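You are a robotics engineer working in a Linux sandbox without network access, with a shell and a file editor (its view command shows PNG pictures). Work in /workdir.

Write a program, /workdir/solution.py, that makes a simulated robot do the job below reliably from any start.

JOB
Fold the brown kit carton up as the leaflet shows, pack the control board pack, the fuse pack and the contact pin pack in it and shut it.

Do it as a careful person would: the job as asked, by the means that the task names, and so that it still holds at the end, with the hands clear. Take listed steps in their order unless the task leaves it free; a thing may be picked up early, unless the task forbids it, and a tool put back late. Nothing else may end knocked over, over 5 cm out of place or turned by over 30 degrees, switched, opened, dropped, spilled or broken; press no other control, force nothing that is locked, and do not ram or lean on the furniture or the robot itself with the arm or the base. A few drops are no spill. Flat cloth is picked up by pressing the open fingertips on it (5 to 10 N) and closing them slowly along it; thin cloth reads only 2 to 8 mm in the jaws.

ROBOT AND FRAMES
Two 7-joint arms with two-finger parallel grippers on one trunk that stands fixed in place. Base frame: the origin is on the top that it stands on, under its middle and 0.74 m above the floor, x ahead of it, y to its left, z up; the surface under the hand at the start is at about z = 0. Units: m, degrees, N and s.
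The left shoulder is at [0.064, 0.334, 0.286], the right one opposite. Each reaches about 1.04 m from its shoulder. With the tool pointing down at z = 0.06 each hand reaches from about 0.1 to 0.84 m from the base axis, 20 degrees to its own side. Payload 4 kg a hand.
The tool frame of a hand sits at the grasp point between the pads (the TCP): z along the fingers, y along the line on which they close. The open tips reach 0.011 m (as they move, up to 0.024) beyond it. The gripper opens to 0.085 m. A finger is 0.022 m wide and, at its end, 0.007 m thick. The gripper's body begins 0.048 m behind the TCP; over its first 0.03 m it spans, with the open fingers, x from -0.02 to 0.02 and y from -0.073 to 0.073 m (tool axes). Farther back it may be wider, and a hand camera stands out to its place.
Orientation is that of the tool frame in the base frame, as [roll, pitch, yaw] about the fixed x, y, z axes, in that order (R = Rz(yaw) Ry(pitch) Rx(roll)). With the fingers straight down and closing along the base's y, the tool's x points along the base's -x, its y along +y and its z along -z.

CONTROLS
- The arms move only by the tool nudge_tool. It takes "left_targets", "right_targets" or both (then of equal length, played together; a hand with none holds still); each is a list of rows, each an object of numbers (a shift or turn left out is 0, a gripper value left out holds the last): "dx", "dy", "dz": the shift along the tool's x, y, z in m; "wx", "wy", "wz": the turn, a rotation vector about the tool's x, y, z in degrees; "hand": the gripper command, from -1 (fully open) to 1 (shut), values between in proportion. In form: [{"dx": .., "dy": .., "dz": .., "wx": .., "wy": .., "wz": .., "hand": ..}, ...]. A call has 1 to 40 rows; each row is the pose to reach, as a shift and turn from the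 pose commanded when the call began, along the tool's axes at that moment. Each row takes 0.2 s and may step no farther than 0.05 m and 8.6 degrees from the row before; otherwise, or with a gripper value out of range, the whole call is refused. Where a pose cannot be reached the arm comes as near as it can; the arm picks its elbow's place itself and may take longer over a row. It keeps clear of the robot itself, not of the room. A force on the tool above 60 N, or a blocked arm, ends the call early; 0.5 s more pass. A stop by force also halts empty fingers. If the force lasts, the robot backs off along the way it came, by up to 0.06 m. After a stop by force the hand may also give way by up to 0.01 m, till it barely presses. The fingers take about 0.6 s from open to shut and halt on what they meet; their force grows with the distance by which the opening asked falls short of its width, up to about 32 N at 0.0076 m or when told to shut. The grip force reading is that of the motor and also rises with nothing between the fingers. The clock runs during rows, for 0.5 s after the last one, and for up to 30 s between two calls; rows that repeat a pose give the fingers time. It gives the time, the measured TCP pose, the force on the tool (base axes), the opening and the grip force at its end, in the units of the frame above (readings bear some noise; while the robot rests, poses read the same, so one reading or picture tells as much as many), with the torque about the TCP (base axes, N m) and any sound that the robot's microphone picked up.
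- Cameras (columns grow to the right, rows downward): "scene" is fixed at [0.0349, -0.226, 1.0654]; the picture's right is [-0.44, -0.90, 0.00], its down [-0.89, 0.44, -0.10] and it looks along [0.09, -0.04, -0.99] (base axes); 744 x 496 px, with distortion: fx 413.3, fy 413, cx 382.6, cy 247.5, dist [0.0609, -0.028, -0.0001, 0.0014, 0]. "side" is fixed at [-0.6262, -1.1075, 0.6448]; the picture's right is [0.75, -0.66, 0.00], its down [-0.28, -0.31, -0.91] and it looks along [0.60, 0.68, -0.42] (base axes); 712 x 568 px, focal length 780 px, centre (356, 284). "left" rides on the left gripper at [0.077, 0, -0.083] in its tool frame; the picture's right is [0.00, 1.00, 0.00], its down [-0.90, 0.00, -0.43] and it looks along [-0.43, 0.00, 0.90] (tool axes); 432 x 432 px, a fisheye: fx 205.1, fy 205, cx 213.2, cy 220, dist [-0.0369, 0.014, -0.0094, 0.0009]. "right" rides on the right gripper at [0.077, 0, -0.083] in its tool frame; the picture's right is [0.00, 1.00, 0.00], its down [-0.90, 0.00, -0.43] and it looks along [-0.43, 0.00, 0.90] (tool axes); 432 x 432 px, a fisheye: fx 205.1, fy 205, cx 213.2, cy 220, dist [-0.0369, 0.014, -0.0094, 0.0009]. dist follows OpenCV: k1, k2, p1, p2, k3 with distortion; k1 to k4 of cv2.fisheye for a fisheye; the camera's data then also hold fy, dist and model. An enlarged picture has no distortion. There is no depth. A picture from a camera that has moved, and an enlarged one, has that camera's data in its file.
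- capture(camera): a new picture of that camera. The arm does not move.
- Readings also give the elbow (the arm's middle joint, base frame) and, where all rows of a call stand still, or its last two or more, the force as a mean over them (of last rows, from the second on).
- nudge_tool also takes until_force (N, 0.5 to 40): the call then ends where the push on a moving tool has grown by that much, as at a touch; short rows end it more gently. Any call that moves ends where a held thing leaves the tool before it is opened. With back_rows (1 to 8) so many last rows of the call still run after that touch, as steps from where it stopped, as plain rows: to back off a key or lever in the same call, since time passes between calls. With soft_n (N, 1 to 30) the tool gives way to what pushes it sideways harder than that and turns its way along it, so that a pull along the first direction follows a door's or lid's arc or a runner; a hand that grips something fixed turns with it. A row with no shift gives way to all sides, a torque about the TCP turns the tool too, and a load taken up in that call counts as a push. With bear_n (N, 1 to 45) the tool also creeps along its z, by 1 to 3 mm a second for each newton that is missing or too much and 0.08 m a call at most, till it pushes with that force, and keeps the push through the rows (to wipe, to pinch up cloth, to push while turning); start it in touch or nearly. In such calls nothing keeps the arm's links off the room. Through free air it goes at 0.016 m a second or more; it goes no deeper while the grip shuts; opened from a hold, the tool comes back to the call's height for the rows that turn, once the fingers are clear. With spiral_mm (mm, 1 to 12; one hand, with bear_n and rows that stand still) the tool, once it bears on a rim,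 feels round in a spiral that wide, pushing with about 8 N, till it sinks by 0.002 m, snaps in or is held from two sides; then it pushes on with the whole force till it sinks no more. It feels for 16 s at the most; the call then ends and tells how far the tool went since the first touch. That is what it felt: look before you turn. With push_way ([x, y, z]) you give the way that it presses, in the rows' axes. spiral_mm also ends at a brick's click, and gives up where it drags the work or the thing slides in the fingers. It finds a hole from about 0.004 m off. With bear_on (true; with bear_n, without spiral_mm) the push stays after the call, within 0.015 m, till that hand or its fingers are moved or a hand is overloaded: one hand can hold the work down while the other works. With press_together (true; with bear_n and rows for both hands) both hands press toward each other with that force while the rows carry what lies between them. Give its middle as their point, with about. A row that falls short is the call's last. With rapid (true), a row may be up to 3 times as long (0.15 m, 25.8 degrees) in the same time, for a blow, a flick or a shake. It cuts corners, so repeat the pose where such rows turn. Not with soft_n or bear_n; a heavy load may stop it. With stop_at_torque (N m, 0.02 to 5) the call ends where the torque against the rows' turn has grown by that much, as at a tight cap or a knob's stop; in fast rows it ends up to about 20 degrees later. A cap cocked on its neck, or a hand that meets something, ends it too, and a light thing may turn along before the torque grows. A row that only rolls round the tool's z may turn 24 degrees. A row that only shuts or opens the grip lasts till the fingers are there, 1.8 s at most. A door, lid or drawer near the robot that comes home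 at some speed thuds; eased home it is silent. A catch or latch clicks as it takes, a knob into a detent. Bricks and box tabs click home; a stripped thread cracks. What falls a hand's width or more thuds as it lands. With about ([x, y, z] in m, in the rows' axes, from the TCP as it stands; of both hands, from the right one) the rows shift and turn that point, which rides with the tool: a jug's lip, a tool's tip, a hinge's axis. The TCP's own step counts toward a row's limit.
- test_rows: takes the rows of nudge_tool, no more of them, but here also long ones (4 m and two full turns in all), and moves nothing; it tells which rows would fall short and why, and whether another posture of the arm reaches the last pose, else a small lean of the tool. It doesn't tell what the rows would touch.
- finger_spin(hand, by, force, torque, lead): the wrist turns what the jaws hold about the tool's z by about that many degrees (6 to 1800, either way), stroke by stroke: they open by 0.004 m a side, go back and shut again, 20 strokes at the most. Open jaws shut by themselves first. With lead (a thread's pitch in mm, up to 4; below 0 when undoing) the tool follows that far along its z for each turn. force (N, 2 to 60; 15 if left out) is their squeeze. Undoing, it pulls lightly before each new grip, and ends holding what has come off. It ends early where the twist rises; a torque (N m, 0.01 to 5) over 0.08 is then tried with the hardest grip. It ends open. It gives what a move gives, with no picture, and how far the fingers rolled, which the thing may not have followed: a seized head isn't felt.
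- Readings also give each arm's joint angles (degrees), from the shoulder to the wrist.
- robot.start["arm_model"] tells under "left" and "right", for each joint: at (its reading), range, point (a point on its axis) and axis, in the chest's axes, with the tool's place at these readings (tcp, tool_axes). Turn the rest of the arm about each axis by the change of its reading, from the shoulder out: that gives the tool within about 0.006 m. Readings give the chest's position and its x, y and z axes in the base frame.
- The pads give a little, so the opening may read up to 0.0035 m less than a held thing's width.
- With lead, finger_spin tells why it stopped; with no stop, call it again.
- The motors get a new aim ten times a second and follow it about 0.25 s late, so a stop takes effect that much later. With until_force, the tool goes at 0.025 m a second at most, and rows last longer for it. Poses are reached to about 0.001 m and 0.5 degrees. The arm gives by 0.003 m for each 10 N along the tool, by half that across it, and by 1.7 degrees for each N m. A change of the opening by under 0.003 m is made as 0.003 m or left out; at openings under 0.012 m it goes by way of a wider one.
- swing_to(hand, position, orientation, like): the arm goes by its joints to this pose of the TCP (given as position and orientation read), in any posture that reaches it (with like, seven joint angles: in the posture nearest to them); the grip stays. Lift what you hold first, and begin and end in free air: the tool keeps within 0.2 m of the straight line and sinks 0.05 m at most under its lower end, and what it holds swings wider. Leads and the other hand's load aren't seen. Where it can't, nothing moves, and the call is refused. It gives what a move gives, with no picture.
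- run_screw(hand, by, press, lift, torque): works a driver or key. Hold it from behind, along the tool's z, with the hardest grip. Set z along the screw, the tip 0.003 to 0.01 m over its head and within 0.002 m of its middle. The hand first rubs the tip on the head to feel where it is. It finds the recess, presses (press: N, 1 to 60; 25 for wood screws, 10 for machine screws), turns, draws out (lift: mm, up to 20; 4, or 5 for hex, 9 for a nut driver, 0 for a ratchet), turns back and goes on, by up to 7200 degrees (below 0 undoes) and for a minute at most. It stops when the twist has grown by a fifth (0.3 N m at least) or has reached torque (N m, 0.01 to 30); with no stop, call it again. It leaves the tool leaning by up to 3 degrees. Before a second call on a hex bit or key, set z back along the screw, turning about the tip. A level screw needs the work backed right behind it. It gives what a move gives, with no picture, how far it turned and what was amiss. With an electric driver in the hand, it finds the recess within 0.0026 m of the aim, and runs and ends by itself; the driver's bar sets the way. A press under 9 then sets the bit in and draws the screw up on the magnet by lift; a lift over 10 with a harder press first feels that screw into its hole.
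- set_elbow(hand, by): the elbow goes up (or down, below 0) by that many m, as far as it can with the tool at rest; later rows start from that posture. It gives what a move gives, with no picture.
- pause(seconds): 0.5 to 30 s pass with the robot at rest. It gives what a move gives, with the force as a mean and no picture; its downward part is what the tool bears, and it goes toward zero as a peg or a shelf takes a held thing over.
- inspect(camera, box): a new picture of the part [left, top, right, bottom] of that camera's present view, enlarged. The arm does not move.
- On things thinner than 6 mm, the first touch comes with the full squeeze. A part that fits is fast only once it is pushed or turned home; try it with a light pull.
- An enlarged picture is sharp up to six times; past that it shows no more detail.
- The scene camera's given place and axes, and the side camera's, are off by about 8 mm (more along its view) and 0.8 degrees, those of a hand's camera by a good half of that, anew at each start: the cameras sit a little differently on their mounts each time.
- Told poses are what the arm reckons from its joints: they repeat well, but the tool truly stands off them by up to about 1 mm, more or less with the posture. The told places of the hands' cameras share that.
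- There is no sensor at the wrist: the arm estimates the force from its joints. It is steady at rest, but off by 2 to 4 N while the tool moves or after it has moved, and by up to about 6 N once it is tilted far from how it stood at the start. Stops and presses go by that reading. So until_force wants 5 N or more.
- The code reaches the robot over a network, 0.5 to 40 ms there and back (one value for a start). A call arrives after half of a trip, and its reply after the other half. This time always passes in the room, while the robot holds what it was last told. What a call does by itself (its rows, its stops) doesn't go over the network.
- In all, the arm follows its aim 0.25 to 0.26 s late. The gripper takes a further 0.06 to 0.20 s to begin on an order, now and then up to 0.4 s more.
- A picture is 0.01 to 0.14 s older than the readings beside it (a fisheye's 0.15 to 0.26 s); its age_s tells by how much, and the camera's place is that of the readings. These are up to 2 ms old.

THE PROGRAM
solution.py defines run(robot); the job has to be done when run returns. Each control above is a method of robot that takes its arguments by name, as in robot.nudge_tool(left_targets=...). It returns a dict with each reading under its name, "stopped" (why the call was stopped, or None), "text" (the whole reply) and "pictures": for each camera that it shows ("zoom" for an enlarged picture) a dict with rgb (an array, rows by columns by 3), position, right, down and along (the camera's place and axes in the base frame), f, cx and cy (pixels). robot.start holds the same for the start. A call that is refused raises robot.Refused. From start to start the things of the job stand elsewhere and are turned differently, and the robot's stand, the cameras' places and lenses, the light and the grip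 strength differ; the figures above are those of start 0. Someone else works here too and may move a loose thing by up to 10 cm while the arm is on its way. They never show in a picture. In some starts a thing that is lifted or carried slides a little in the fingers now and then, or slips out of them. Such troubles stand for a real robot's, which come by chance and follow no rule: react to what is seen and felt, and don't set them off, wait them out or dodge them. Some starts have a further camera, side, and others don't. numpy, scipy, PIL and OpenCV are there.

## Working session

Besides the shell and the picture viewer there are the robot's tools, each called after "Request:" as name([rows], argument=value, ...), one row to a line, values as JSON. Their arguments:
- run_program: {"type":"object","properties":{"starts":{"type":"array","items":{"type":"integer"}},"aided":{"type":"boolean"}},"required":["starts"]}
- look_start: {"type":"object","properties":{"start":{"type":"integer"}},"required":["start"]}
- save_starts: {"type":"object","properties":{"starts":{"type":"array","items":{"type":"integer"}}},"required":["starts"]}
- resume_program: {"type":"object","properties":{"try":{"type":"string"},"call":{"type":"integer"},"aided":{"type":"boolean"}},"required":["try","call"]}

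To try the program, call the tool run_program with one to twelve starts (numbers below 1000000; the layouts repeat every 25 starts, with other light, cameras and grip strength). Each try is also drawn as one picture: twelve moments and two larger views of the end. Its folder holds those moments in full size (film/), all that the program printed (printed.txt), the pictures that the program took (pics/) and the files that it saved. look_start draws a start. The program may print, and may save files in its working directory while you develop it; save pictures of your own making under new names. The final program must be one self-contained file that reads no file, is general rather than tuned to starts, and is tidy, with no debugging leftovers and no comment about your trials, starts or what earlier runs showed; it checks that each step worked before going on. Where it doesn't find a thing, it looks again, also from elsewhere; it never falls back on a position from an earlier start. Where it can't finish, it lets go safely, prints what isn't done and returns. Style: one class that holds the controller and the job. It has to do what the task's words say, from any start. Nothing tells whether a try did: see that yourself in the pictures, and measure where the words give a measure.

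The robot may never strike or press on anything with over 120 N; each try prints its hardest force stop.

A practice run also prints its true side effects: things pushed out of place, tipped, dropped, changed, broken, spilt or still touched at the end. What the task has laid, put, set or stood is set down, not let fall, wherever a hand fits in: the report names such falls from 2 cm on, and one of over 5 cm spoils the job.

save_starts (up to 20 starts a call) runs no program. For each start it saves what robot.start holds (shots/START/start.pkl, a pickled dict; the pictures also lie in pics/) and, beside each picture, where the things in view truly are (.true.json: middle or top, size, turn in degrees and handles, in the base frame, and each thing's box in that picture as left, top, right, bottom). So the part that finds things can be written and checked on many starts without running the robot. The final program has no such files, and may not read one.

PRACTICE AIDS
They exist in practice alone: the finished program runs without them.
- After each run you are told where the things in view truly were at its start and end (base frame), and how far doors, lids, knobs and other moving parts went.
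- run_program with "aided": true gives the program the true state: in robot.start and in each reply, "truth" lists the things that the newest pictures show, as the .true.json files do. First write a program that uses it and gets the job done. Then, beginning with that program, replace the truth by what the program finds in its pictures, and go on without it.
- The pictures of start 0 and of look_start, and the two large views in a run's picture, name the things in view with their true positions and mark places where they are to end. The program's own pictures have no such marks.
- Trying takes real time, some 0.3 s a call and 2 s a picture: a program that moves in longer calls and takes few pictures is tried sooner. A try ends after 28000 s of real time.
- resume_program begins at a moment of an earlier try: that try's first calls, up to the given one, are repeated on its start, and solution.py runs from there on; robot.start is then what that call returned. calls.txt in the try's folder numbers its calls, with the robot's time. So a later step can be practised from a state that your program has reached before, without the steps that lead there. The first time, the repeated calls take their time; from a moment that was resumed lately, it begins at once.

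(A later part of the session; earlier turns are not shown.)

```bash
cd /workdir/dev; cat p3_job.py
```

```text
    # ------------------------------------------------------------------ the carton's frame

    def at(self, u, v, height=CARD / 2):
        return apply(self.carton, (u, v, height - CARD / 2))

    @property
    def across(self):
        return self.carton[:3, 0]

    @property
    def lengthwise(self):
        return self.carton[:3, 1]

    def crease(self, name, offset=0.0):
        """A point of a panel's crease, the way outward and the way up from it when unfolded."""
        panel = PANELS[name]
        pose = self.carton @ panel_pose(panel.parent, self.angles)
        return apply(pose, panel.crease + offset * np.abs(np.cross(panel.way, UP))), pose[:3, :3] @ panel.way, pose[:3, 2]

    def closings(self):
        return self.across, -self.across, self.lengthwise, -self.lengthwise

    def slanted(self, axes, degrees):
        """These tool axes with the wrist leaning across the carton, to its far side."""
        return turn(np.cross(UP, self.across), degrees) @ axes

    # ------------------------------------------------------------------ pinning the carton down

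    def pins(self, *spots):
        """Shut fingertips bear on the flat card at one of these spots (u, v, cost)."""
        moves = []
        leans = [np.zeros(3)] + [size * turn(UP, bearing) @ self.across for size in (16, 30) for bearing in range(0, 360, 45)]
        for closing, lean in product(self.closings(), leans):
            axes = tool_axes(closing, lean)
            for (u, v, cost), hand in product(spots, HANDS):
                down = tip_at(self.at(u, v, CARD) - tip_corner(axes, -UP), axes)
                moves.append(Move(hand, [moved(down, 0.085 * UP), down], cost + (np.linalg.norm(lean) / 45) ** 2, (u, v, 0.014)))
        return moves

    def rim_pins(self, places, closings):
        """The fingertips, leaning outward, bear on the outer edge of the rim and leave the opening free."""
        moves, out = [], -self.lengthwise
        for u, hand, closing, lean, slant in product(places, HANDS, closings, (28, 36), (0, 14, 26)):
            axes = self.slanted(tool_axes(closing, lean * out), slant)
            down = self.corner_at(self.at(u, -0.072, 0.0555), axes)
            moves.append(Move(hand, [moved(down, 0.05 * UP), down], (slant / 25) ** 2 - lean / 50, (u, -0.078, 0.008)))
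        return moves

    def corner_at(self, point, axes):
        """Shut fingertips that lean out over the front wall, with the middle of their upper edge at this point."""
        edge = max((FINGER_WIDTH / 2 * axes[:, 0], FINGER_THICK * axes[:, 1]), key=lambda half: abs(unit(half) @ self.lengthwise))
        return tip_at(point - edge * np.sign(edge @ self.lengthwise), axes)

    def pin(self, move):
        hand, down, depth = move.hand, self.corrected(move.steps[-1]), move.tag[2]
        self.play({hand: [moved(down, 0.012 * UP)]}, 0.025)
        self.pinning = (hand, move.tag)
        if not self.play({hand: [moved(down, -depth * UP)]}, 0.006) or not depth - 0.006 < self.lag(hand)[2] < depth + 0.004:
            self.unpin()
            raise Stuck("a fingertip did not come down on the card")

    def unpin(self):
        if self.pinning:
            hand, self.pinning = self.pinning[0], None
            self.rise(hand)

    def rise(self, hand, height=0.09):
        now = self.aim[hand]
        self.play({hand: [moved(now, max(0.015, height - tip_of(now)[2]) * UP)]}, 0.025)

    def pair(self, work):
        """The best way for both arms to do a work: (cost, the working arm's plan, the pinning arm's plan)."""
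        self.update_obstacles(without=work.moving)
        plans = self.plans(work.moves)
        self.update_obstacles(peaks=work.peaks)
        best = (np.inf, None, None)
        if plans and self.pinning and any(self.pinning[1] == pin.tag for pin in work.pins):
            holder = self.balls_now(self.pinning[0])
            cost, plan = self.best_beside(plans, OTHER[self.pinning[0]], [holder])
            if plan and self.clearance(holder, 0.005) > 0:
                best = (cost, plan, None)
        if plans and best[0] > plans[0].cost + 1.5:
            hands = {OTHER[plan.move.hand] for plan in plans}
            fresh = self.best_pair(plans, self.plans([pin for pin in work.pins if pin.hand in hands], slack=0.005))
            best = fresh if fresh[0] < best[0] - 0.5 else best
        self.update_obstacles()
        return best

    def stage(self, work):
        """Pins the carton and brings the other hand to the start of the best move, which is returned."""
        self.planned = self.carton.copy()
        _, plan, pin = self.pair(work)
        if plan and not pin and not self.travel(plan.move.hand, plan.joints[0], plan.move.steps[0].width):
            self.unpin()
            _, plan, pin = self.pair(work)
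        if plan is None:
            raise Stuck("the two hands cannot both reach the carton")
        if pin:
            self.unpin()
            self.take_up(pin, plan)
            self.pin(pin.move)
        self.track()
        return plan.move

    def corrected(self, step):
        """A planned step, moved along with what the carton has moved since."""
        return Step(self.carton @ np.linalg.inv(self.planned) @ step.pose, step.width)

    def perform(self, hand, strokes, shift=0.0):
        for stroke in strokes:
            self.do(hand, Stroke(*stroke), shift)

    def do(self, hand, stroke, shift=0.0):
        if not self.play({hand: [moved(self.corrected(step), shift) for step in stroke.steps]}, stroke.pace):
            raise Stuck("a hand was stopped on its way")
        if stroke.hold:
            self.note(self.robot.pause(seconds=stroke.hold))

    # ------------------------------------------------------------------ folding a panel that lies flat

    def nose_at(self, point, out, axes):
        """The shut fingertips with their lower front edge at this point, facing against `out`."""
        corner = tip_corner(axes, -out - UP)
        return tip_at(point - corner - UP * (tip_corner(axes, -UP)[2] - corner[2]), axes)

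    def lift_grips(self, out):
        """Ways to hold the shut fingers against a cut edge, with what each costs."""
        along = np.cross(out, UP)
        for sign, lean in product((1, -1), (4, 14, 24)):
            yield tool_axes(sign * along, -lean * out), lean / 40
            yield tool_axes(sign * out, -lean * out), lean / 40 + 3
            for slant in (-10, 10):
                yield tool_axes(sign * out, slant * along - lean * out), lean / 40 + 4

    def lift_strokes(self, crease, out, length, axes, gap=0.009):
        """The fingertips bear on a panel's cut edge and lift it a little by friction; then they bear on it anew."""
        def nose(radius, degrees):
            return self.nose_at(crease + turn(np.cross(out, UP), degrees) @ (radius * out - 0.002 * UP), out, axes)

        down, touch = nose(length + gap, 0), nose(length - 0.008, 0)
        short = [nose(length - 0.009, a) for a in np.linspace(5, 31, 6)]
        return [([moved(down, 0.09 * UP), moved(down, 0.012 * UP)], 0.025), ([down, touch], 0.005), (short, 0.006, 3),
                ([moved(short[-1], 0.024 * out), moved(down, 0.008 * UP), down, nose(length - 0.005, 0)], 0.008)]

    def lift(self, move, out):
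        """Plays a move that begins with lift strokes. The edge is found by feel, and must come along."""
        hand, (approach, touch, short, again, *rest) = move.hand, move.tag
        self.perform(hand, [approach])
        shift = np.zeros(3)
        for wanted, height in ((0.0055, 0), (0.006, 0.0013), (0.0065, 0.0005), (0.005, 0.002), (0.0075, -0.0005)):
            shift = np.array([*shift[:2], height])
            self.perform(hand, [touch], shift)
            for _ in range(5):
                missing = wanted - self.lag(hand) @ out
                if abs(missing) < 0.001:
                    break
                shift = shift - 1.2 * missing * out
                self.perform(hand, [(touch.steps[-1:], 0.005)], shift)
            self.perform(hand, [short], shift)
            if self.lag(hand) @ out > 0.0025:
                return self.perform(hand, [again, *rest], shift)
            self.perform(hand, [(again.steps[:2], 0.02)], shift)
        self.rise(hand)
        raise Stuck("the edge of a panel does not come up")

    def flat_work(self, name, length, angle, offsets, pins):
        """Shut fingers carry a panel past upright and hold it there, so that it springs back to where it is wanted."""
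        moves = []
        for offset, hand in product(offsets, HANDS):
            crease, out, up = self.crease(name, offset)
            points = [crease + turn(np.cross(out, up), a) @ ((length - 0.009) * out - CARD / 2 * up)
                      for a in np.linspace(6, angle, int(angle / 6))]
            for axes, cost in self.lift_grips(out):
                arc = [self.nose_at(point, out, axes) for point in points]
                back = arc[:int(len(arc) * 0.45):-2]
                moves.append(move_of(hand, self.lift_strokes(crease, out, length, axes)
                                     + [(arc, 0.008, 6), (back + [moved(back[-1], 0.06 * UP)], 0.02)], 5 * abs(offset) + cost))
        return Work(moves, pins)

    def side_work(self, name):
        sign = PANELS[name].way[0]
        return self.flat_work(name, 0.048, 162, (0, -0.045, 0.045),
                              self.pins(*((-sign * u, v, 3 * abs(v)) for u in (0.02, 0.06) for v in (0, -0.045, 0.045))))

    def wing_work(self, name):
        sign = PANELS[name].way[0]
        return self.flat_work(name, 0.040, 155, (0,), self.pins((-sign * 0.045, 0.21, 0), (-sign * 0.055, 0.175, 0.3), (-sign * 0.055, 0.24, 0.3)))

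    def flap_work(self, name):
        return self.flat_work(name, 0.0394, 102, (0,), self.pins((0, 0.05, 0), (0, 0.15, 0), (0, 0, 0.3)))

    # ------------------------------------------------------------------ the ears

    def ear_work(self, name):
        """Shut fingers sweep an ear round its upright crease, well past square."""
        moves = []
        crease, out, up = self.crease(name)
        inward, side = unit(up * (1, 1, 0)), self.crease(PANELS[name].parent)[0]
        hinge = side + out * (out @ (crease - side)) - 0.0012 * inward
        leans = [np.zeros(3), 12 * inward, 12 * out, -12 * out, 22 * inward, 14 * (inward - out), 14 * (inward + out)]
        for hand, closing, lean in product(HANDS, self.closings(), leans):
            axes = tool_axes(closing, lean)

            def against(degrees, height):
                fold = turn(np.cross(out, inward), degrees)
                push = fold @ inward
                return tip_at(hinge + height * UP + 0.042 * fold @ out - CARD / 2 * push - tip_corner(axes, push) * (1, 1, 0), axes)

            arc = [against(*pair) for pair in np.linspace((-56, 0.02), (145, 0.012), 21)]
            back = [against(*pair) for pair in np.linspace((130, 0.011), (70, 0.006), 5)]
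            moves.append(move_of(hand, [([moved(arc[0], 0.08 * UP), arc[0]], 0.025), (arc, 0.015, 5),
                                        (back + [moved(back[-1], 0.08 * UP)], 0.02)], (np.linalg.norm(lean) / 16) ** 2))
        return Work(moves, self.pins(*((u, v, 0) for u in (-0.03, 0.03) for v in (-0.045, 0.045)), (0, 0.1, 0.2), (0, -0.1, 0.2)))

    # ------------------------------------------------------------------ the front wall

    def front_pins(self):
        return self.pins((0, 0.09, 0), (0, 0.05, 0.3), (0, 0.15, 0.5))

    def inner_wall(self, wall, roll):
        """With the front wall and the roll at these angles: the inner wall's outer face at its crease,
        the way along it and the way out of it."""
        rim = np.interp(roll, (0, 20, 110, 180), (0, 10, 20, 65))
        pose = self.carton @ panel_pose("inner", {"front": wall, "rim": rim, "inner": roll - rim})
        return apply(pose, PANELS["inner"].crease - CARD / 2 * UP), -pose[:3, 1], -pose[:3, 2]

    def bend_work(self, _):
        """Shut fingers bend the inner wall's own crease. They bear toward it all the way, which spares the rim's."""
        moves, out = [], -self.lengthwise
        for hand, (axes, cost) in product(HANDS, self.lift_grips(out)):
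            arc = []
            for roll in np.linspace(14, 120, 21):
                crease, along, normal = self.inner_wall(0, roll)
                below = np.interp(roll, (45, 100, 135), (0.008, 0.014, 0.018))
                arc.append(self.nose_at(crease + 0.04 * along + below * (axes[:, 2] if normal @ axes[:, 2] > 0 else -along), out, axes))
            back = arc[-2:8:-2]
            moves.append(move_of(hand, self.lift_strokes(self.at(0, -0.128), out, 0.0482, axes)
                                 + [(arc, 0.008, 2), (back + [moved(back[-1], 0.01 * out + 0.05 * UP)], 0.015)], cost))
        return Work(moves, self.front_pins(), FRONT)

    def front_work(self, _):
        """Shut fingers lift the front wall by the corner that the bent inner wall makes, and stand it up against the ears."""
        moves = []
        crease, out, up = self.crease("front")
        points = [crease + turn(np.cross(out, up), a) @ (np.interp(a, (30, 80), (0.047, 0.038)) * out - CARD / 2 * up)
                  for a in np.linspace(6, 90, 15)]
        for hand, (axes, cost) in product(HANDS, self.lift_grips(out)):
            arc = [self.nose_at(point, out, axes) for point in points]
            back = arc[:5:-2]
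            moves.append(move_of(hand, self.lift_strokes(crease, out, 0.056, axes, 0.045) + [
                (arc, 0.008, 5), (back + [moved(back[-1], 0.02 * out), moved(back[-1], 0.02 * out + 0.07 * UP)], 0.02)], cost))
        return Work(moves, self.front_pins(), FRONT)

    def roll_work(self, _):
        """The back of the shut fingers rolls the inner wall over the ears; then their knuckle bears on the rim
        while their tips push the wall home, so that its tabs drop into the slots."""
        moves, out = [], -self.lengthwise
        path = [(40, 45), (51, 60), (58, 68), (65, 76), (72, 84), (77, 92), (81, 100), (84, 108), (86, 116), (88, 124),
                (89, 132), (90, 140), (90, 148), (90, 156), (90, 164), (90, 172)]
        for hand, sign, slant in product(HANDS, (1, -1), (0, -10, 10)):
            def leaning(degrees):
                return turn(np.cross(out, UP), degrees) @ tool_axes(sign * out, slant * self.across)

            def tips(*places):
                return [tip_at(self.at(0, v, height), leaning(lean)) for lean, v, height in places]

            arc, axes = [], leaning(4)
            for wall, roll in path:
                crease, along, normal = self.inner_wall(wall, roll)
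                back = 0.004 * (normal + axes[:, 2]) + 0.0075 * np.clip(normal @ axes[:, 1] / 0.4, -1, 1) * axes[:, 1]
                arc.append(tip_at(crease + np.interp(roll, (100, 172), (0.03, 0.036)) * along + back, axes))
            moves.append(move_of(hand, [
                ([moved(arc[0], 0.04 * UP), arc[0]], 0.025), (arc[:7], 0.008), (arc[7:], 0.005),
                (tips((4, -0.060, 0.015), (4, -0.065, 0.014), (4, -0.065, 0.001), (8, -0.068, 0.001), (8, -0.068, -0.004)), 0.003),
                (tips((8, -0.068, 0), (14, -0.074, 0)), 0.002), (tips((14, -0.074, -0.01)), 0.003),
                (tips((8, -0.062, 0.008), (8, -0.05, 0.022), (4, -0.05, 0.062), (0, -0.072, 0.062)), 0.02),
                (tips((0, -0.072, 0.036)), 0.005), (tips((0, -0.072, 0.1)), 0.02)], (slant / 12) ** 2))
        return Work(moves, self.front_pins(), FRONT)

    def roll(self, move):
        hand, (*rolling, slide, press, clear, seat, away) = move.hand, move.tag
        self.perform(hand, rolling)
        self.sounds.clear()
        for deeper in (0, 0.002, 0.004):
            self.perform(hand, [slide, press], -deeper * self.lengthwise)
            if self.sounds:
                return self.perform(hand, [clear, seat, away])
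        self.perform(hand, [clear, away])
        raise Stuck("the tabs of the front wall do not click into their slots")

    # ------------------------------------------------------------------ the back wall and the lid

    def lid_work(self, _):
        """A hand pinches a wing and swings back wall and lid up in one piece."""
        moves, out = [], self.lengthwise
        for side, hand, sign, first, last in product((1, -1), HANDS, (1, -1), (20, 0, -20), (-36, -50)):
            def holding(angle, width=0.0):
                axes = tool_axes(sign * self.across, np.interp(angle, (0, 95), (first, last)) * out)
                pose = self.carton @ panel_pose("lid", {"back": angle, "lid": -0.02 * angle})
                return tip_at(apply(pose, (side * 0.086, 0.182, 0.026)) + 0.012 * axes[:, 2], axes, width)

            down, free = holding(0, 0.03), holding(84, 0.02)
            moves.append(move_of(hand, [
                ([moved(down, 0.07 * UP), down], 0.025), ([holding(0)], 0.01), ([holding(a) for a in np.linspace(6, 94, 15)], 0.015, 5),
                ([holding(84)], 0.02), ([free], 0.01), ([moved(free, -0.05 * free.pose[:3, 2])], 0.025)], 1.5 - (first - last) / 50))
        return Work(moves, self.rim_pins((0, -0.045, 0.045), self.closings()), LID)

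    def shut_work(self, u):
        """One open finger carries the lid over, drawing it forward, which keeps the back wall up.
        Then the hand slides back till its other finger stands behind the back wall, and presses the lid home."""
        moves, out = [], self.lengthwise

        def on_lid(back, lid, reach):
            pose = self.carton @ panel_pose("lid", {"back": back, "lid": lid})
            return apply(pose, PANELS["lid"].crease + (u, reach, -CARD / 2)), pose[:3, 2]

        for hand, sign, slant in product(HANDS, (1, -1), (0, 13, 24)):
            def leaning(degrees):
                return self.slanted(tool_axes(sign * out, degrees * out), slant)

            def pressing(lid, reach, lean):
                point, push = on_lid(90, lid, reach)
                return tip_at(point - open_tip(leaning(lean), -out, push), leaning(lean), WIDE)

            def caging(lid, lean, gap=0.0):
                step, along = pressing(lid, 0.08, lean), on_lid(90, lid, 1)[0] - on_lid(90, lid, 0)[0]
                rear = tip_of(step) + WIDE / 2 * sign * step.pose[:3, 1] - self.at(0, 0.0785 + gap)
                return moved(step, -along * (rear @ out) / (along @ out))

            axes = leaning(19)
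            rising = [tip_at(on_lid(back, lid, 0.1446)[0] + below * axes[:, 2] + (WIDE / 2 + 0.0115) * sign * axes[:, 1], axes, WIDE)
                      for back, lid, below in np.linspace((self.angles["back"] - 10, self.angles["lid"], 0.034), (84, 8, 0.026), 7)]
            start = moved(rising[0], 0.02 * out)
            over = [pressing(lid, 0.115, 19) for lid in (15, 25, 35, 45, 53, 60, 65)]
            moves.append(move_of(hand, [
                ([moved(start, 0.06 * UP), start], 0.025), (rising + over, 0.012),
                ([caging(65, 19, 0.009), caging(65, 31, 0.009), caging(64, 31)], 0.006),
                ([caging(68, 29), caging(73, 27), caging(78, 24)], 0.004), ([caging(82, 22), caging(87, 19), caging(91.5, 17)], 0.004, 4),
                ([caging(86, 17, 0.004), moved(caging(86, 17, 0.004), 0.08 * UP)], 0.008)], (slant / 20) ** 2 + 8 * abs(u)))
        return Work(moves, self.rim_pins((u,), self.closings()[:2]), LID)

    def tuck_strokes(self, u, pinning):
        """The pinning hand leaves the rim, folds the flap in with the edge of its fingertips, goes down with it
        and draws back. It goes a little farther than the flap, since both hands give."""
        lean = np.degrees(np.arctan2(pinning[:, 2] @ self.lengthwise, -pinning[2, 2]))
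        axes = turn(np.cross(UP, self.lengthwise), lean - 13) @ pinning

        def on_flap(lid, flap, reach, farther):
            pose = self.carton @ panel_pose("flap", {"back": 90, "lid": lid, "flap": flap})
            return self.corner_at(apply(pose, PANELS["flap"].crease + (u, reach, -CARD / 2)) + farther * self.lengthwise, axes)

        arc = [on_flap(*place) for place in np.linspace((64, self.angles["flap"] - 8, 0.033, 0), (64, 102, 0.025, 0.005), 10)]
        down = [on_flap(lid, 102, reach, 0.005) for lid, reach in ((68, 0.024), (73, 0.023), (78, 0.021))]
        return [([self.corner_at(self.at(u, -0.082, 0.058), pinning), self.corner_at(self.at(u, -0.108, 0.075), pinning),
                  self.corner_at(self.at(u, -0.102, 0.118), axes), moved(arc[0], -0.008 * axes[:, 2])], 0.015), (arc, 0.004), (down, 0.004),
                ([moved(down[-1], -0.02 * self.lengthwise + 0.004 * UP), moved(down[-1], -0.05 * self.lengthwise + 0.05 * UP)], 0.01)]

    def shut(self, move):
        hand, (approach, over, cage, lower, press, away) = move.hand, move.tag
        other, (u, _, _) = self.pinning
        self.perform(hand, [approach, over, cage])
        self.pinning, self.planned, drift = None, self.carton.copy(), self.planned
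        reach, fold, follow, back = self.tuck_strokes(u, self.aim[other].pose[:3, :3])
        self.perform(other, [reach, fold])
        self.planned = drift
        self.play({hand: [self.corrected(step) for step in lower.steps], other: follow[0]}, 0.004)
        self.play({other: back[0]}, 0.01)
        if self.lag(hand)[2] > 0.003:
            raise Stuck("the flap does not go in behind the front wall")
        self.perform(hand, [press, away])

    # ------------------------------------------------------------------ dragging

    def drag_moves(self, goal):
        """The open fingertips bear on a flat panel and take the carton along to the goal."""
        spin = Rotation.from_matrix(goal[:3, :3] @ self.carton[:3, :3].T).as_rotvec(degrees=True)[2]
        spots = [(0, 0.03, 0.1), (0, -0.03, 0.2)]
        if not self.angles.get("back"):
            spots += [(0, 0.1, 0), (0, 0.17, 0.2), (0, 0.22, 0.4)]
        if not self.angles.get("far side") and not self.angles.get("near side"):
            spots += [(0.04, 0.03, 0.3), (0.04, -0.03, 0.3)]
        moves = []
        for (u, v, cost), hand, closing, lean in product(spots, HANDS, self.closings(), (0, -14, 14, -28, 28)):
            if abs(closing @ self.lengthwise) > 0.5 and (v not in (0.17, 0.22) and not u):
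                continue
            spot = np.array([u, v if abs(closing @ self.across) > 0.5 else np.clip(v, 0.19, 0.2) * (not u), CARD / 2])
            start, end = apply(self.carton, spot), apply(goal, spot)
            path = []
            for k in np.linspace(0, 1, 5):
                axes = turn(UP, k * spin) @ tool_axes(closing, lean * np.cross(closing, UP))
                path.append(tip_at(start + k * (end - start) + UP * FINGER_WIDTH / 2 * abs(axes[2, 0]), axes, WIDE))
            moves.append(Move(hand, [moved(path[0], 0.08 * UP), *path, moved(path[-1], 0.08 * UP)], cost + (lean / 25) ** 2, None))
        return moves

    def drag(self, goal):
        """One pull toward the goal, or as much of the way as a hand can follow."""
        self.unpin()
        self.update_obstacles(without=PANELS)
        for share in (1, 0.6, 0.3):
            spin = Rotation.from_matrix(goal[:3, :3] @ self.carton[:3, :3].T).as_rotvec(degrees=True)[2]
            part = frame(turn(UP, share * spin) @ self.carton[:3, :3], self.carton[:3, 3] + share * (goal - self.carton)[:3, 3])
            plans = self.plans(self.drag_moves(part), slack=0.005)
            if plans:
                break
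        self.update_obstacles()
        if not plans:
            raise Stuck("no hand can draw the carton to where there is room")
        plan = plans[0]
        self.make_way(plan)
        self.take_up(plan)
        hand, (_, *path, above) = plan.move.hand, plan.move.steps
        self.play({hand: [moved(path[0], 0.008 * UP)]}, 0.025)
        sink = 0.003
        for _ in range(3):
            self.play({hand: [moved(path[0], -sink * UP)]}, 0.004)
            missing = 0.003 - self.lag(hand)[2]
            if abs(missing) < 0.0008:
                break
            sink += missing
        self.play({hand: [moved(step, -sink * UP) for step in path]}, 0.008)
        self.play({hand: [above]}, 0.02)
        self.carton = part
        self.track()

    # ------------------------------------------------------------------ the packs

    def grasp_moves(self, name, poses, grips, spare):
        """A hand comes down round a pack that lies at one of the poses. A grip is (axis to close along, its sign, lean)."""
        moves = []
        for (pose, cost), grip, hand in product(poses, grips, HANDS):
            axis, sign, lean = grip
            closing = sign * pose[:3, axis]
            axes = tool_axes(closing, lean * np.cross(closing, UP))
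            width = PACKS[name].size[axis]
            tip = pose[:3, 3] + (0.004 + FINGER_WIDTH / 2 * abs(axes[2, 0])) * UP + 0.004 * axes[:, 2] * (1, 1, 0)
            down = Step(tip_at(tip, axes, width).pose, min(WIDE, width + spare))
            moves.append(Move(hand, [moved(down, 0.11 * UP), moved(down, 0.05 * UP), down], cost + (lean / 25) ** 2, (grip, pose)))
        return moves

    def carry_plans(self, name, poses, axes):
        """The best way for one hand to take a pack up and to set it down at one of the poses (pose, cost)."""
        grips = list(product(axes, (1, -1), (0, -16, 16, -32, 32)))
        poses = [(pose @ frame(turn(UP, half), 0), cost) for pose, cost in poses for half in (0, 180)]
        self.update_obstacles(without=(name,))
        takes = self.plans(self.grasp_moves(name, [(self.packs[name], 0)], grips, 0.026), slack=0.008)
        usable = {(plan.move.hand, plan.move.tag[0]) for plan in takes}
        puts = self.plans([move for move in self.grasp_moves(name, poses, grips, 0.007) if (move.hand, move.tag[0]) in usable], slack=0.012)
        self.update_obstacles()
        pairs = [(take, put) for take, put in product(takes, puts)
                 if (take.move.hand, take.move.tag[0]) == (put.move.hand, put.move.tag[0])]
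        return min(pairs, default=None, key=lambda pair: pair[0].cost + pair[1].cost + 0.1 * abs(pair[0].joints[0, 6] - pair[1].joints[0, 6]))

    def make_way(self, plan):
        """Moves the other arm aside if it stands where this plan's arm has to work."""
        other = OTHER[plan.move.hand]
        if self.gap(plan.balls, self.balls_now(other)).min() < 0.05:
            self.park(other, plan.balls)

    def carry(self, name, take, put):
        hand, (axis, _, _) = take.move.hand, take.move.tag[0]
        width = PACKS[name].size[axis]
        self.unpin()
        self.make_way(take)
        self.take_up(take)
        self.track_pack(name, hand)
        above, _, down = self.grasp_moves(name, [(self.packs[name], 0)], [take.move.tag[0]], 0.026)[HANDS.index(hand)].steps
        self.play({hand: [above, moved(down, 0.03 * UP)]}, 0.03)
        if not self.play({hand: [down]}, 0.008, until_force=12):
            self.play({hand: [above]})
            raise Stuck(f"the fingers do not get round the {name}")
        self.grip(hand, width - 0.008)
        held = abs(self.measured(hand).width - width + 0.001) < 0.004
        if not held:
            self.grip(hand, down.width)
        self.carrying = hand if held else None
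        self.play({hand: [Step(above.pose, self.aim[hand].width)]}, 0.02)
        if not held:
            raise Stuck(f"the {name} is not in the fingers")
        del self.packs[name]
        self.update_obstacles()
        self.make_way(put)
        self.take_up(put._replace(move=put.move._replace(steps=[self.aim[hand]])))
        above, _, down = put.move.steps
        shut = self.aim[hand].width
        self.play({hand: [Step(moved(down, 0.012 * UP).pose, shut)]}, 0.02)
        self.play({hand: [Step(moved(down, -0.001 * UP).pose, shut)]}, 0.004)
        self.carrying = None
        self.grip(hand, down.width)
        self.play({hand: [above]}, 0.02)
        self.packs[name] = put.move.tag[1]
        self.update_obstacles()

    def place_of(self, name):
        pack = PACKS[name]
        length = self.across if pack.across else self.lengthwise
        return frame(np.column_stack([length, np.cross(UP, length), UP]), self.at(*pack.place, CARD))

    def pack(self, name):
        plans = self.carry_plans(name, [(self.place_of(name), 0)], [0 if PACKS[name].across else 1])
        if not plans:
            raise Stuck(f"no hand reaches both the {name} and its place")
        self.carry(name, *plans)

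    # ------------------------------------------------------------------ the job

    def folds(self):
        """The folds in their order: (name, how it is laid out, how it is played, the angles that it leaves)."""
        def lifting(name):
            return lambda move: self.lift(move, self.crease(name)[1])

        def plain(move):
            self.perform(move.hand, move.tag)

        def side(end):
            return (f"{end} side", self.side_work, lifting(f"{end} side"),
                    {f"{end} side": 91, f"{end} front ear": -32, f"{end} back ear": -32})

        def ear(end, which):
            return f"{end} {which} ear", self.ear_work, plain, {f"{end} {which} ear": 85, f"{end} side": 86}

        def wing(end):
            return f"{end} wing", self.wing_work, lifting(f"{end} wing"), {f"{end} wing": 88}

        return [side("far"), side("near"), *(ear(*pair) for pair in product(("far", "near"), ("front", "back"))),
                ("inner", self.bend_work, lifting("front"), {"rim": 3, "inner": 67}),
                ("front", self.front_work, lifting("front"), {"front": 45}),
                ("rim", self.roll_work, self.roll, {"front": 90, "rim": 88, "inner": 92, "far side": 89, "near side": 89,
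                                                    "far front ear": 90, "near front ear": 90}),
                ("flap", self.flap_work, lifting("flap"), {"flap": 55}), wing("near"), wing("far"),
                ("back", self.lid_work, plain, {"back": 39, "lid": 0})]
```

```bash
cd /workdir/dev; cat foot_dev.py; echo ------; cat t.py; echo ------; cat t2.py; echo ------; cat fake.py; echo -----; cat log.sh zs.py
```

```text
import time as _t
from PIL import Image
np.set_printoptions(precision=4,suppress=True,linewidth=200)
_LOG=open('log.txt','w')
def print(*a):
    _LOG.write(' '.join(map(str,a))+'\n');_LOG.flush()
class Spy:
    def __init__(s,r): s.r=r;s.start=r.start;s.Refused=r.Refused;s.truth={};s.n=0;s.take(r.start);s.verbose=False
    def take(s,r):
        s.fresh={t['name'].replace('brown kit carton ',''):t for t in r.get('truth') or []}; s.truth.update(s.fresh)
    def __getattr__(s,k):
        def f(**a):
            try: r=getattr(s.r,k)(**a)
            except s.Refused as e:
                print('  REFUSED',k,a.get('hand'),str(e)[:160]); raise
            s.n+=1; s.take(r)
            ex=[l for l in r['text'].split('\n') if not l.startswith(('time','left_','right_','chest','left joints','right joints')) and 'of its own' not in l]
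            ex=[e for e in ex if e and e!='taken' and 'stops so far' not in e]
            if ex: print('  #%d'%s.n,k,[e[:200] for e in ex])
            return r
        return f
class Dev(CartonPacker):
    loud=False
    def __init__(s,robot):
        super().__init__(Spy(robot))
    def local(s,p): return np.round(apply(np.linalg.inv(s.carton),p)*1000+(0,0,1.5),1)
    def play(s,paths,pace=0.02,**o):
        ok=super().play(paths,pace,**o)
        if s.loud or not ok:
            for h in paths: print('  #%d t%.0f'%(s.robot.n,s.state['time']),h[0],'tip',s.local(tip_of(s.measured(h))),'lag',np.round(s.carton[:3,:3].T@s.lag(h)*1000,1),'F',np.round(s.carton[:3,:3].T@s.state[h+'_force'],0),'w',s.state[h+'_grip_width'],'' if ok else ('SHORT',s.state[h+'_joint angles']))
        return ok
    def names(s):
        far='right' if s.side>0 else 'left'; near='left' if s.side>0 else 'right'
        m={'front':'front wall','rim':'wall top','inner':'inner wall','back':'back wall','lid':'lid','flap':'lid flap'}
        for e,t in(('far',far),('near',near)):
            m.update({e+' side':t+' side',e+' front ear':t+' front ear',e+' back ear':t+' back ear',e+' wing':t+' lid wing'})
        return m
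    def peek(s,*cams,say=True):
        seen={}
        if type(s.robot.r).__name__=='Fake' and s.robot.n>1: return {}
        for c in cams or ('scene',):
            s.robot.capture(camera=c); seen.update(s.robot.fresh)
        s.true_pose(seen)
        got={k:seen[n]['now'] for k,n in s.names().items() if n in seen}
        s.angles.update(got); s.update_obstacles()
        if say: print('#%d t%.0f'%(s.robot.n,s.state['time']),'TRUE',s.carton[:2,3],round(s.yaw,1),{k:v for k,v in got.items() if abs(v)>0.6})
        return got
    def true_pose(s,seen):
        T=seen.get('brown kit carton') or s.robot.truth['brown kit carton']; a=np.radians(T['yaw']); s.side=1 if np.cos(a)>0 else -1
        c=np.array(T['centre'][:2]); 
        src=[(0,0)];dst=[c]
        for n,p in(('front wall',(0,-.0767)),('back wall',(0,.0767)),('right side',(.0916,0)),('left side',(-.0916,0))):
            if n in seen: src.append(p);dst.append(seen[n]['pivot'][:2])
        def res(x):
            R=np.array([[np.cos(x[2]),-np.sin(x[2])],[np.sin(x[2]),np.cos(x[2])]])
            return np.r_[(np.array(src)@R.T+x[:2]-dst).ravel(),0.1*(x[2]-a)]
        x=least_squares(res,[*c,a]).x; a=x[2]; s.yaw=np.degrees(a)
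        s.carton=frame(np.column_stack([s.side*np.array([np.cos(a),np.sin(a),0]),(-np.sin(a),np.cos(a),0),UP]),(*x[:2],CARD/2))
        s.update_obstacles()
    def zoom(s,cam,p,half=0.16):
        c=s.robot.start['pictures'].get(cam) if hasattr(s,'pics0')==False else s.pics0[cam]
        if c is None or cam in HANDS: c=s.robot.capture(camera=cam)['pictures'][cam]
        q=(np.array(p)-c['position'])@np.array([c['right'],c['down'],c['along']]).T
        u,v,w=c['cx']+c['f']*q[0]/q[2],c['cy']+c['f']*q[1]/q[2],c['f']*half/q[2]; H,W=c['rgb'].shape[:2]
        s.robot.inspect(camera=cam,box=[int(max(0,u-w)),int(max(0,v-.75*w)),int(min(W-1,u+w)),int(min(H-1,v+.75*w))])
    def track_pack(s,n,h):
        s.robot.capture(camera=h); t=s.robot.truth[n]; old=s.packs[n]; T=frame(turn(UP,t['yaw']),(*t['centre'][:2],0))
        s.packs[n]=T if T[:3,0]@old[:3,0]>0 else T@frame(turn(UP,180),0)
    def track(s): s.peek('scene',say=False)
    def stage(s,work):
        t=_t.time(); t0=s.state['time']; m=super().stage(work)
        z=lambda st:np.round(s.carton[:3,:3].T@st.pose[:3,2],2).tolist()+np.round(s.carton[:3,:3].T@st.pose[:3,1],0).tolist()
        print('#%d stage'%s.robot.n,m.hand,z(m.steps[0]),'pin',s.pinning,z(s.aim[s.pinning[0]]),'%.0fs/%.0fs'%(_t.time()-t,s.state['time']-t0))
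        return m
    def station(s,x,y,yaw=0):
        return frame(turn(UP,yaw)@np.diag([1,s.side,1.]),(x,y*s.side,CARD/2))
    def resume(s,pin=None,lag=0.0117):
        s.pics0={c:s.robot.capture(camera=c)['pictures'][c] for c in('side','scene')}
        s.peek('scene','side'); s.true_room()
        for h in HANDS:
            if s.aim[h].width<0.002: s.aim[h]=Step(s.aim[h].pose,0.0)
        if pin: s.pinning=pin; s.aim[pin[0]]=moved(s.aim[pin[0]],-lag*UP)
    watch=None; show=()
    def do(s,hand,stroke,*a):
            super().do(hand,stroke,*a)
            if s.watch is not None: s.zoom('side',*s.watch); print('     ',{k:s.robot.fresh[n]['now'] for k,n in s.names().items() if n in s.robot.fresh and (k in s.show if s.show else abs(s.robot.fresh[n]['now'])>0.6)})
    def true_room(s):
        s.room=[];s.packs={}
        for n,t in s.robot.truth.items():
            if 'size' not in t or 'carton' in n or n=='inside': continue
            a=np.radians(t['yaw']);T=frame(turn(UP,t['yaw']),(*t['centre'][:2],0));x,y,z=t['size'];x/=2;y/=2
            if n in PACKS: s.packs[n]=T
            elif n=='leaflet': s.room.append(apply(T,fill(np.array([(-x,-y,0),(x,-y,0),(x,-y+.135,z),(-x,-y+.135,z)]),0.015)))
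            else: s.room.append(apply(T,fill(np.array([(-x,-y,z),(x,-y,z),(x,y,z),(-x,y,z)]),0.015)))
        s.update_obstacles()
def run(robot):
    d=Dev(robot)
    try: trial(d)
    except Stuck as e: print('STUCK',e)
    except Exception:
        import traceback; print(traceback.format_exc())
------
def trial(d):
    d.pics0=d.robot.start['pictures']; d.peek('scene'); d.true_room()
    for n,xy in (('fuse pack',(0.30,0.50)),('control board pack',(0.22,0.56))):
        d.carry(n,*d.carry_plans(n,[(frame(turn(UP,a),(*xy,0)),0) for a in (0,90)],[1])); print(n,'aside',d.state['time'])
    def goto(x,y):
        for _ in range(3):
            g=d.station(x,y)
            if np.abs(g-d.carton)[:3,3].max()<0.008 and abs(d.yaw)<2: break
            d.drag(g); print('drag',d.carton[:2,3],d.yaw,d.state['time'])
    goto(0.235,-0.07)
    for name,work,play,after in d.folds():
        print('==',name)
        if name=='flap': goto(0.25,-0.11)
        d.loud=name in('rim',); d.watch=(d.at(0,-0.05,0.03),0.13) if d.loud else None; d.show=FRONT
        play(d.stage(work(name))); d.angles.update(after); d.watch=None; d.loud=False
        got=d.peek('scene',say=False); print('#%d t%.0f'%(d.robot.n,d.state['time']),d.carton[:2,3],round(d.yaw,1),{k:got.get(k) for k in after})
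    d.unpin(); d.track()
    for n in PACKS: d.pack(n); d.track(); print(n,d.robot.n,d.state['time'],d.local(d.robot.truth[n]['centre']))
    d.loud=True; d.show=LID; d.watch=(d.at(0,0.02,0.06),0.17)
    d.shut(d.stage(d.shut_work(0.03))); d.robot.pause(seconds=5); d.peek('scene','side'); d.zoom('side',*d.watch)
------
def trial(d):
    d.resume()
    d.packs={}
    d.loud=True; d.show=LID+('rim',); d.watch=(d.at(0,-0.02,0.06),0.13)
    d.shut(d.stage(d.shut_work(0.03))); d.robot.pause(seconds=5); d.peek('scene','side'); d.zoom('side',*d.watch)
------
# offline stand-in: kinematics only, for checking the planner
import sys,os; sys.path.insert(0,'/workdir/dev'); os.chdir('/tmp')
from common import *
src=open('/workdir/solution.py').read(); G={}; exec(compile(src,'solution.py','exec'),G); globals().update({k:v for k,v in G.items() if k not in('print','project','run')})
import builtins; G['print']=builtins.print
class Fake:
    class Refused(Exception): pass
    def __init__(s,i):
        s.start=start(i); s.T=truth(i); s.start['truth']=s.tr(); s.k=CartonPacker(s); s.q={h:s.k.joints(h) for h in HANDS}; s.cmd={h:s.k.aim[h].pose for h in HANDS}; s.w={h:.085 for h in HANDS}; s.t=0
    def tr(s): return [dict(t) for t in s.T.values()]
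    def reply(s,text=''):
        r=dict(stopped=None,text=text,time=s.t,truth=s.tr(),pictures=s.start['pictures'])
        for h in HANDS:
            T=s.cmd[h].copy(); low=tip_of(Step(T,s.w[h]))[2]+tip_corner(T[:3,:3],-UP)[2]
            if low<-0.004: T[2,3]+=0.003-low
            r.update({h+'_position':T[:3,3].tolist(),h+'_orientation':Rotation.from_matrix(T[:3,:3]).as_euler('xyz',degrees=True).tolist(),h+'_force':[0,0,0],h+'_grip_width':s.w[h],h+'_joint angles':np.degrees(s.q[h]).round(1).tolist()})
        return r
    def nudge_tool(s,**a):
        text=''
        for h in HANDS:
            C=s.cmd[h]
            for r in a.get(h+'_targets',[]):
                T=C@frame(Rotation.from_rotvec([r['wx'],r['wy'],r['wz']],degrees=True).as_matrix(),[r['dx'],r['dy'],r['dz']])
                q,m=s.k.inverse(h,s.q[h][None],T[None],4); s.q[h]=q[0]; s.cmd[h]=T; s.w[h]=(1-r['hand'])/2*WIDE
                if m[0]>0.003: text='out of reach'; break
        s.t+=0.5+0.2*max(len(a.get(h+'_targets',[])) for h in HANDS)
        return s.reply(text)
    def swing_to(s,hand,position,orientation,like):
        s.t+=0.7+np.abs(np.radians(like)-s.q[hand]).max(); s.q[hand]=np.radians(like); s.cmd[hand]=s.k.forward(hand,s.q[hand])[0]; return s.reply()
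    def capture(s,**a): return s.reply()
    inspect=pause=capture
class FakeDev(G['Dev']):
    def lag(s,h):
        f=sys._getframe(1); n=f.f_code.co_name; L=f.f_locals
        return L['depth']*UP*.9 if n=='pin' else L['wanted']*L['out'] if n=='lift' else .003*UP if n=='drag' else np.zeros(3)
    def measured(s,h):
        m=super().measured(h); f=sys._getframe(1)
        return Step(m.pose,m.width+.007) if f.f_code.co_name=='carry' else m
    def note(s,r): s.state=r; s.sounds.append('click'); return r
    def zoom(s,*a): pass
    def track_pack(s,*a): pass
G['Dev']=FakeDev
if __name__=='__main__':
    G['run'](Fake(int(sys.argv[1])))
-----
#!/bin/bash
cd /workdir; D=$(ls -d runs/* | sort -V | tail -1); echo $D $(date +%T); cat $D/log.txt | uniq -c | sed "s/^ *1 //" | sed "s/'//g; s/front ear/fe/g; s/back ear/be/g; s/far /f/g; s/near /n/g; s/: / /g"
import sys,glob,os
from PIL import Image,ImageDraw
D=sys.argv[1] if len(sys.argv)>1 and sys.argv[1]!='-' else sorted(glob.glob('/workdir/runs/*'))[-1]
pat=sys.argv[2] if len(sys.argv)>2 else 'zoom'
F=sorted(glob.glob(D+'/pics/*'+pat+'.png'),key=lambda f:int(os.path.basename(f).split('_')[0]))
if len(sys.argv)>3: F=eval('F['+sys.argv[3]+']')
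n=len(F);cols=min(n,3 if n>4 else 2);W=1500//cols if n>1 else 900
ims=[Image.open(f) for f in F];ims=[i.resize((W,int(i.height*W/i.width)),Image.LANCZOS) for i in ims];H=max(i.height for i in ims)
S=Image.new('RGB',(W*cols,H*((n+cols-1)//cols)))
for k,(i,f) in enumerate(zip(ims,F)): ImageDraw.Draw(i).text((4,4),os.path.basename(f),fill=(255,0,0),font_size=16); S.paste(i,(k%cols*W,k//cols*H))
S.save('/workdir/dev/s1.png'); print(n)
```

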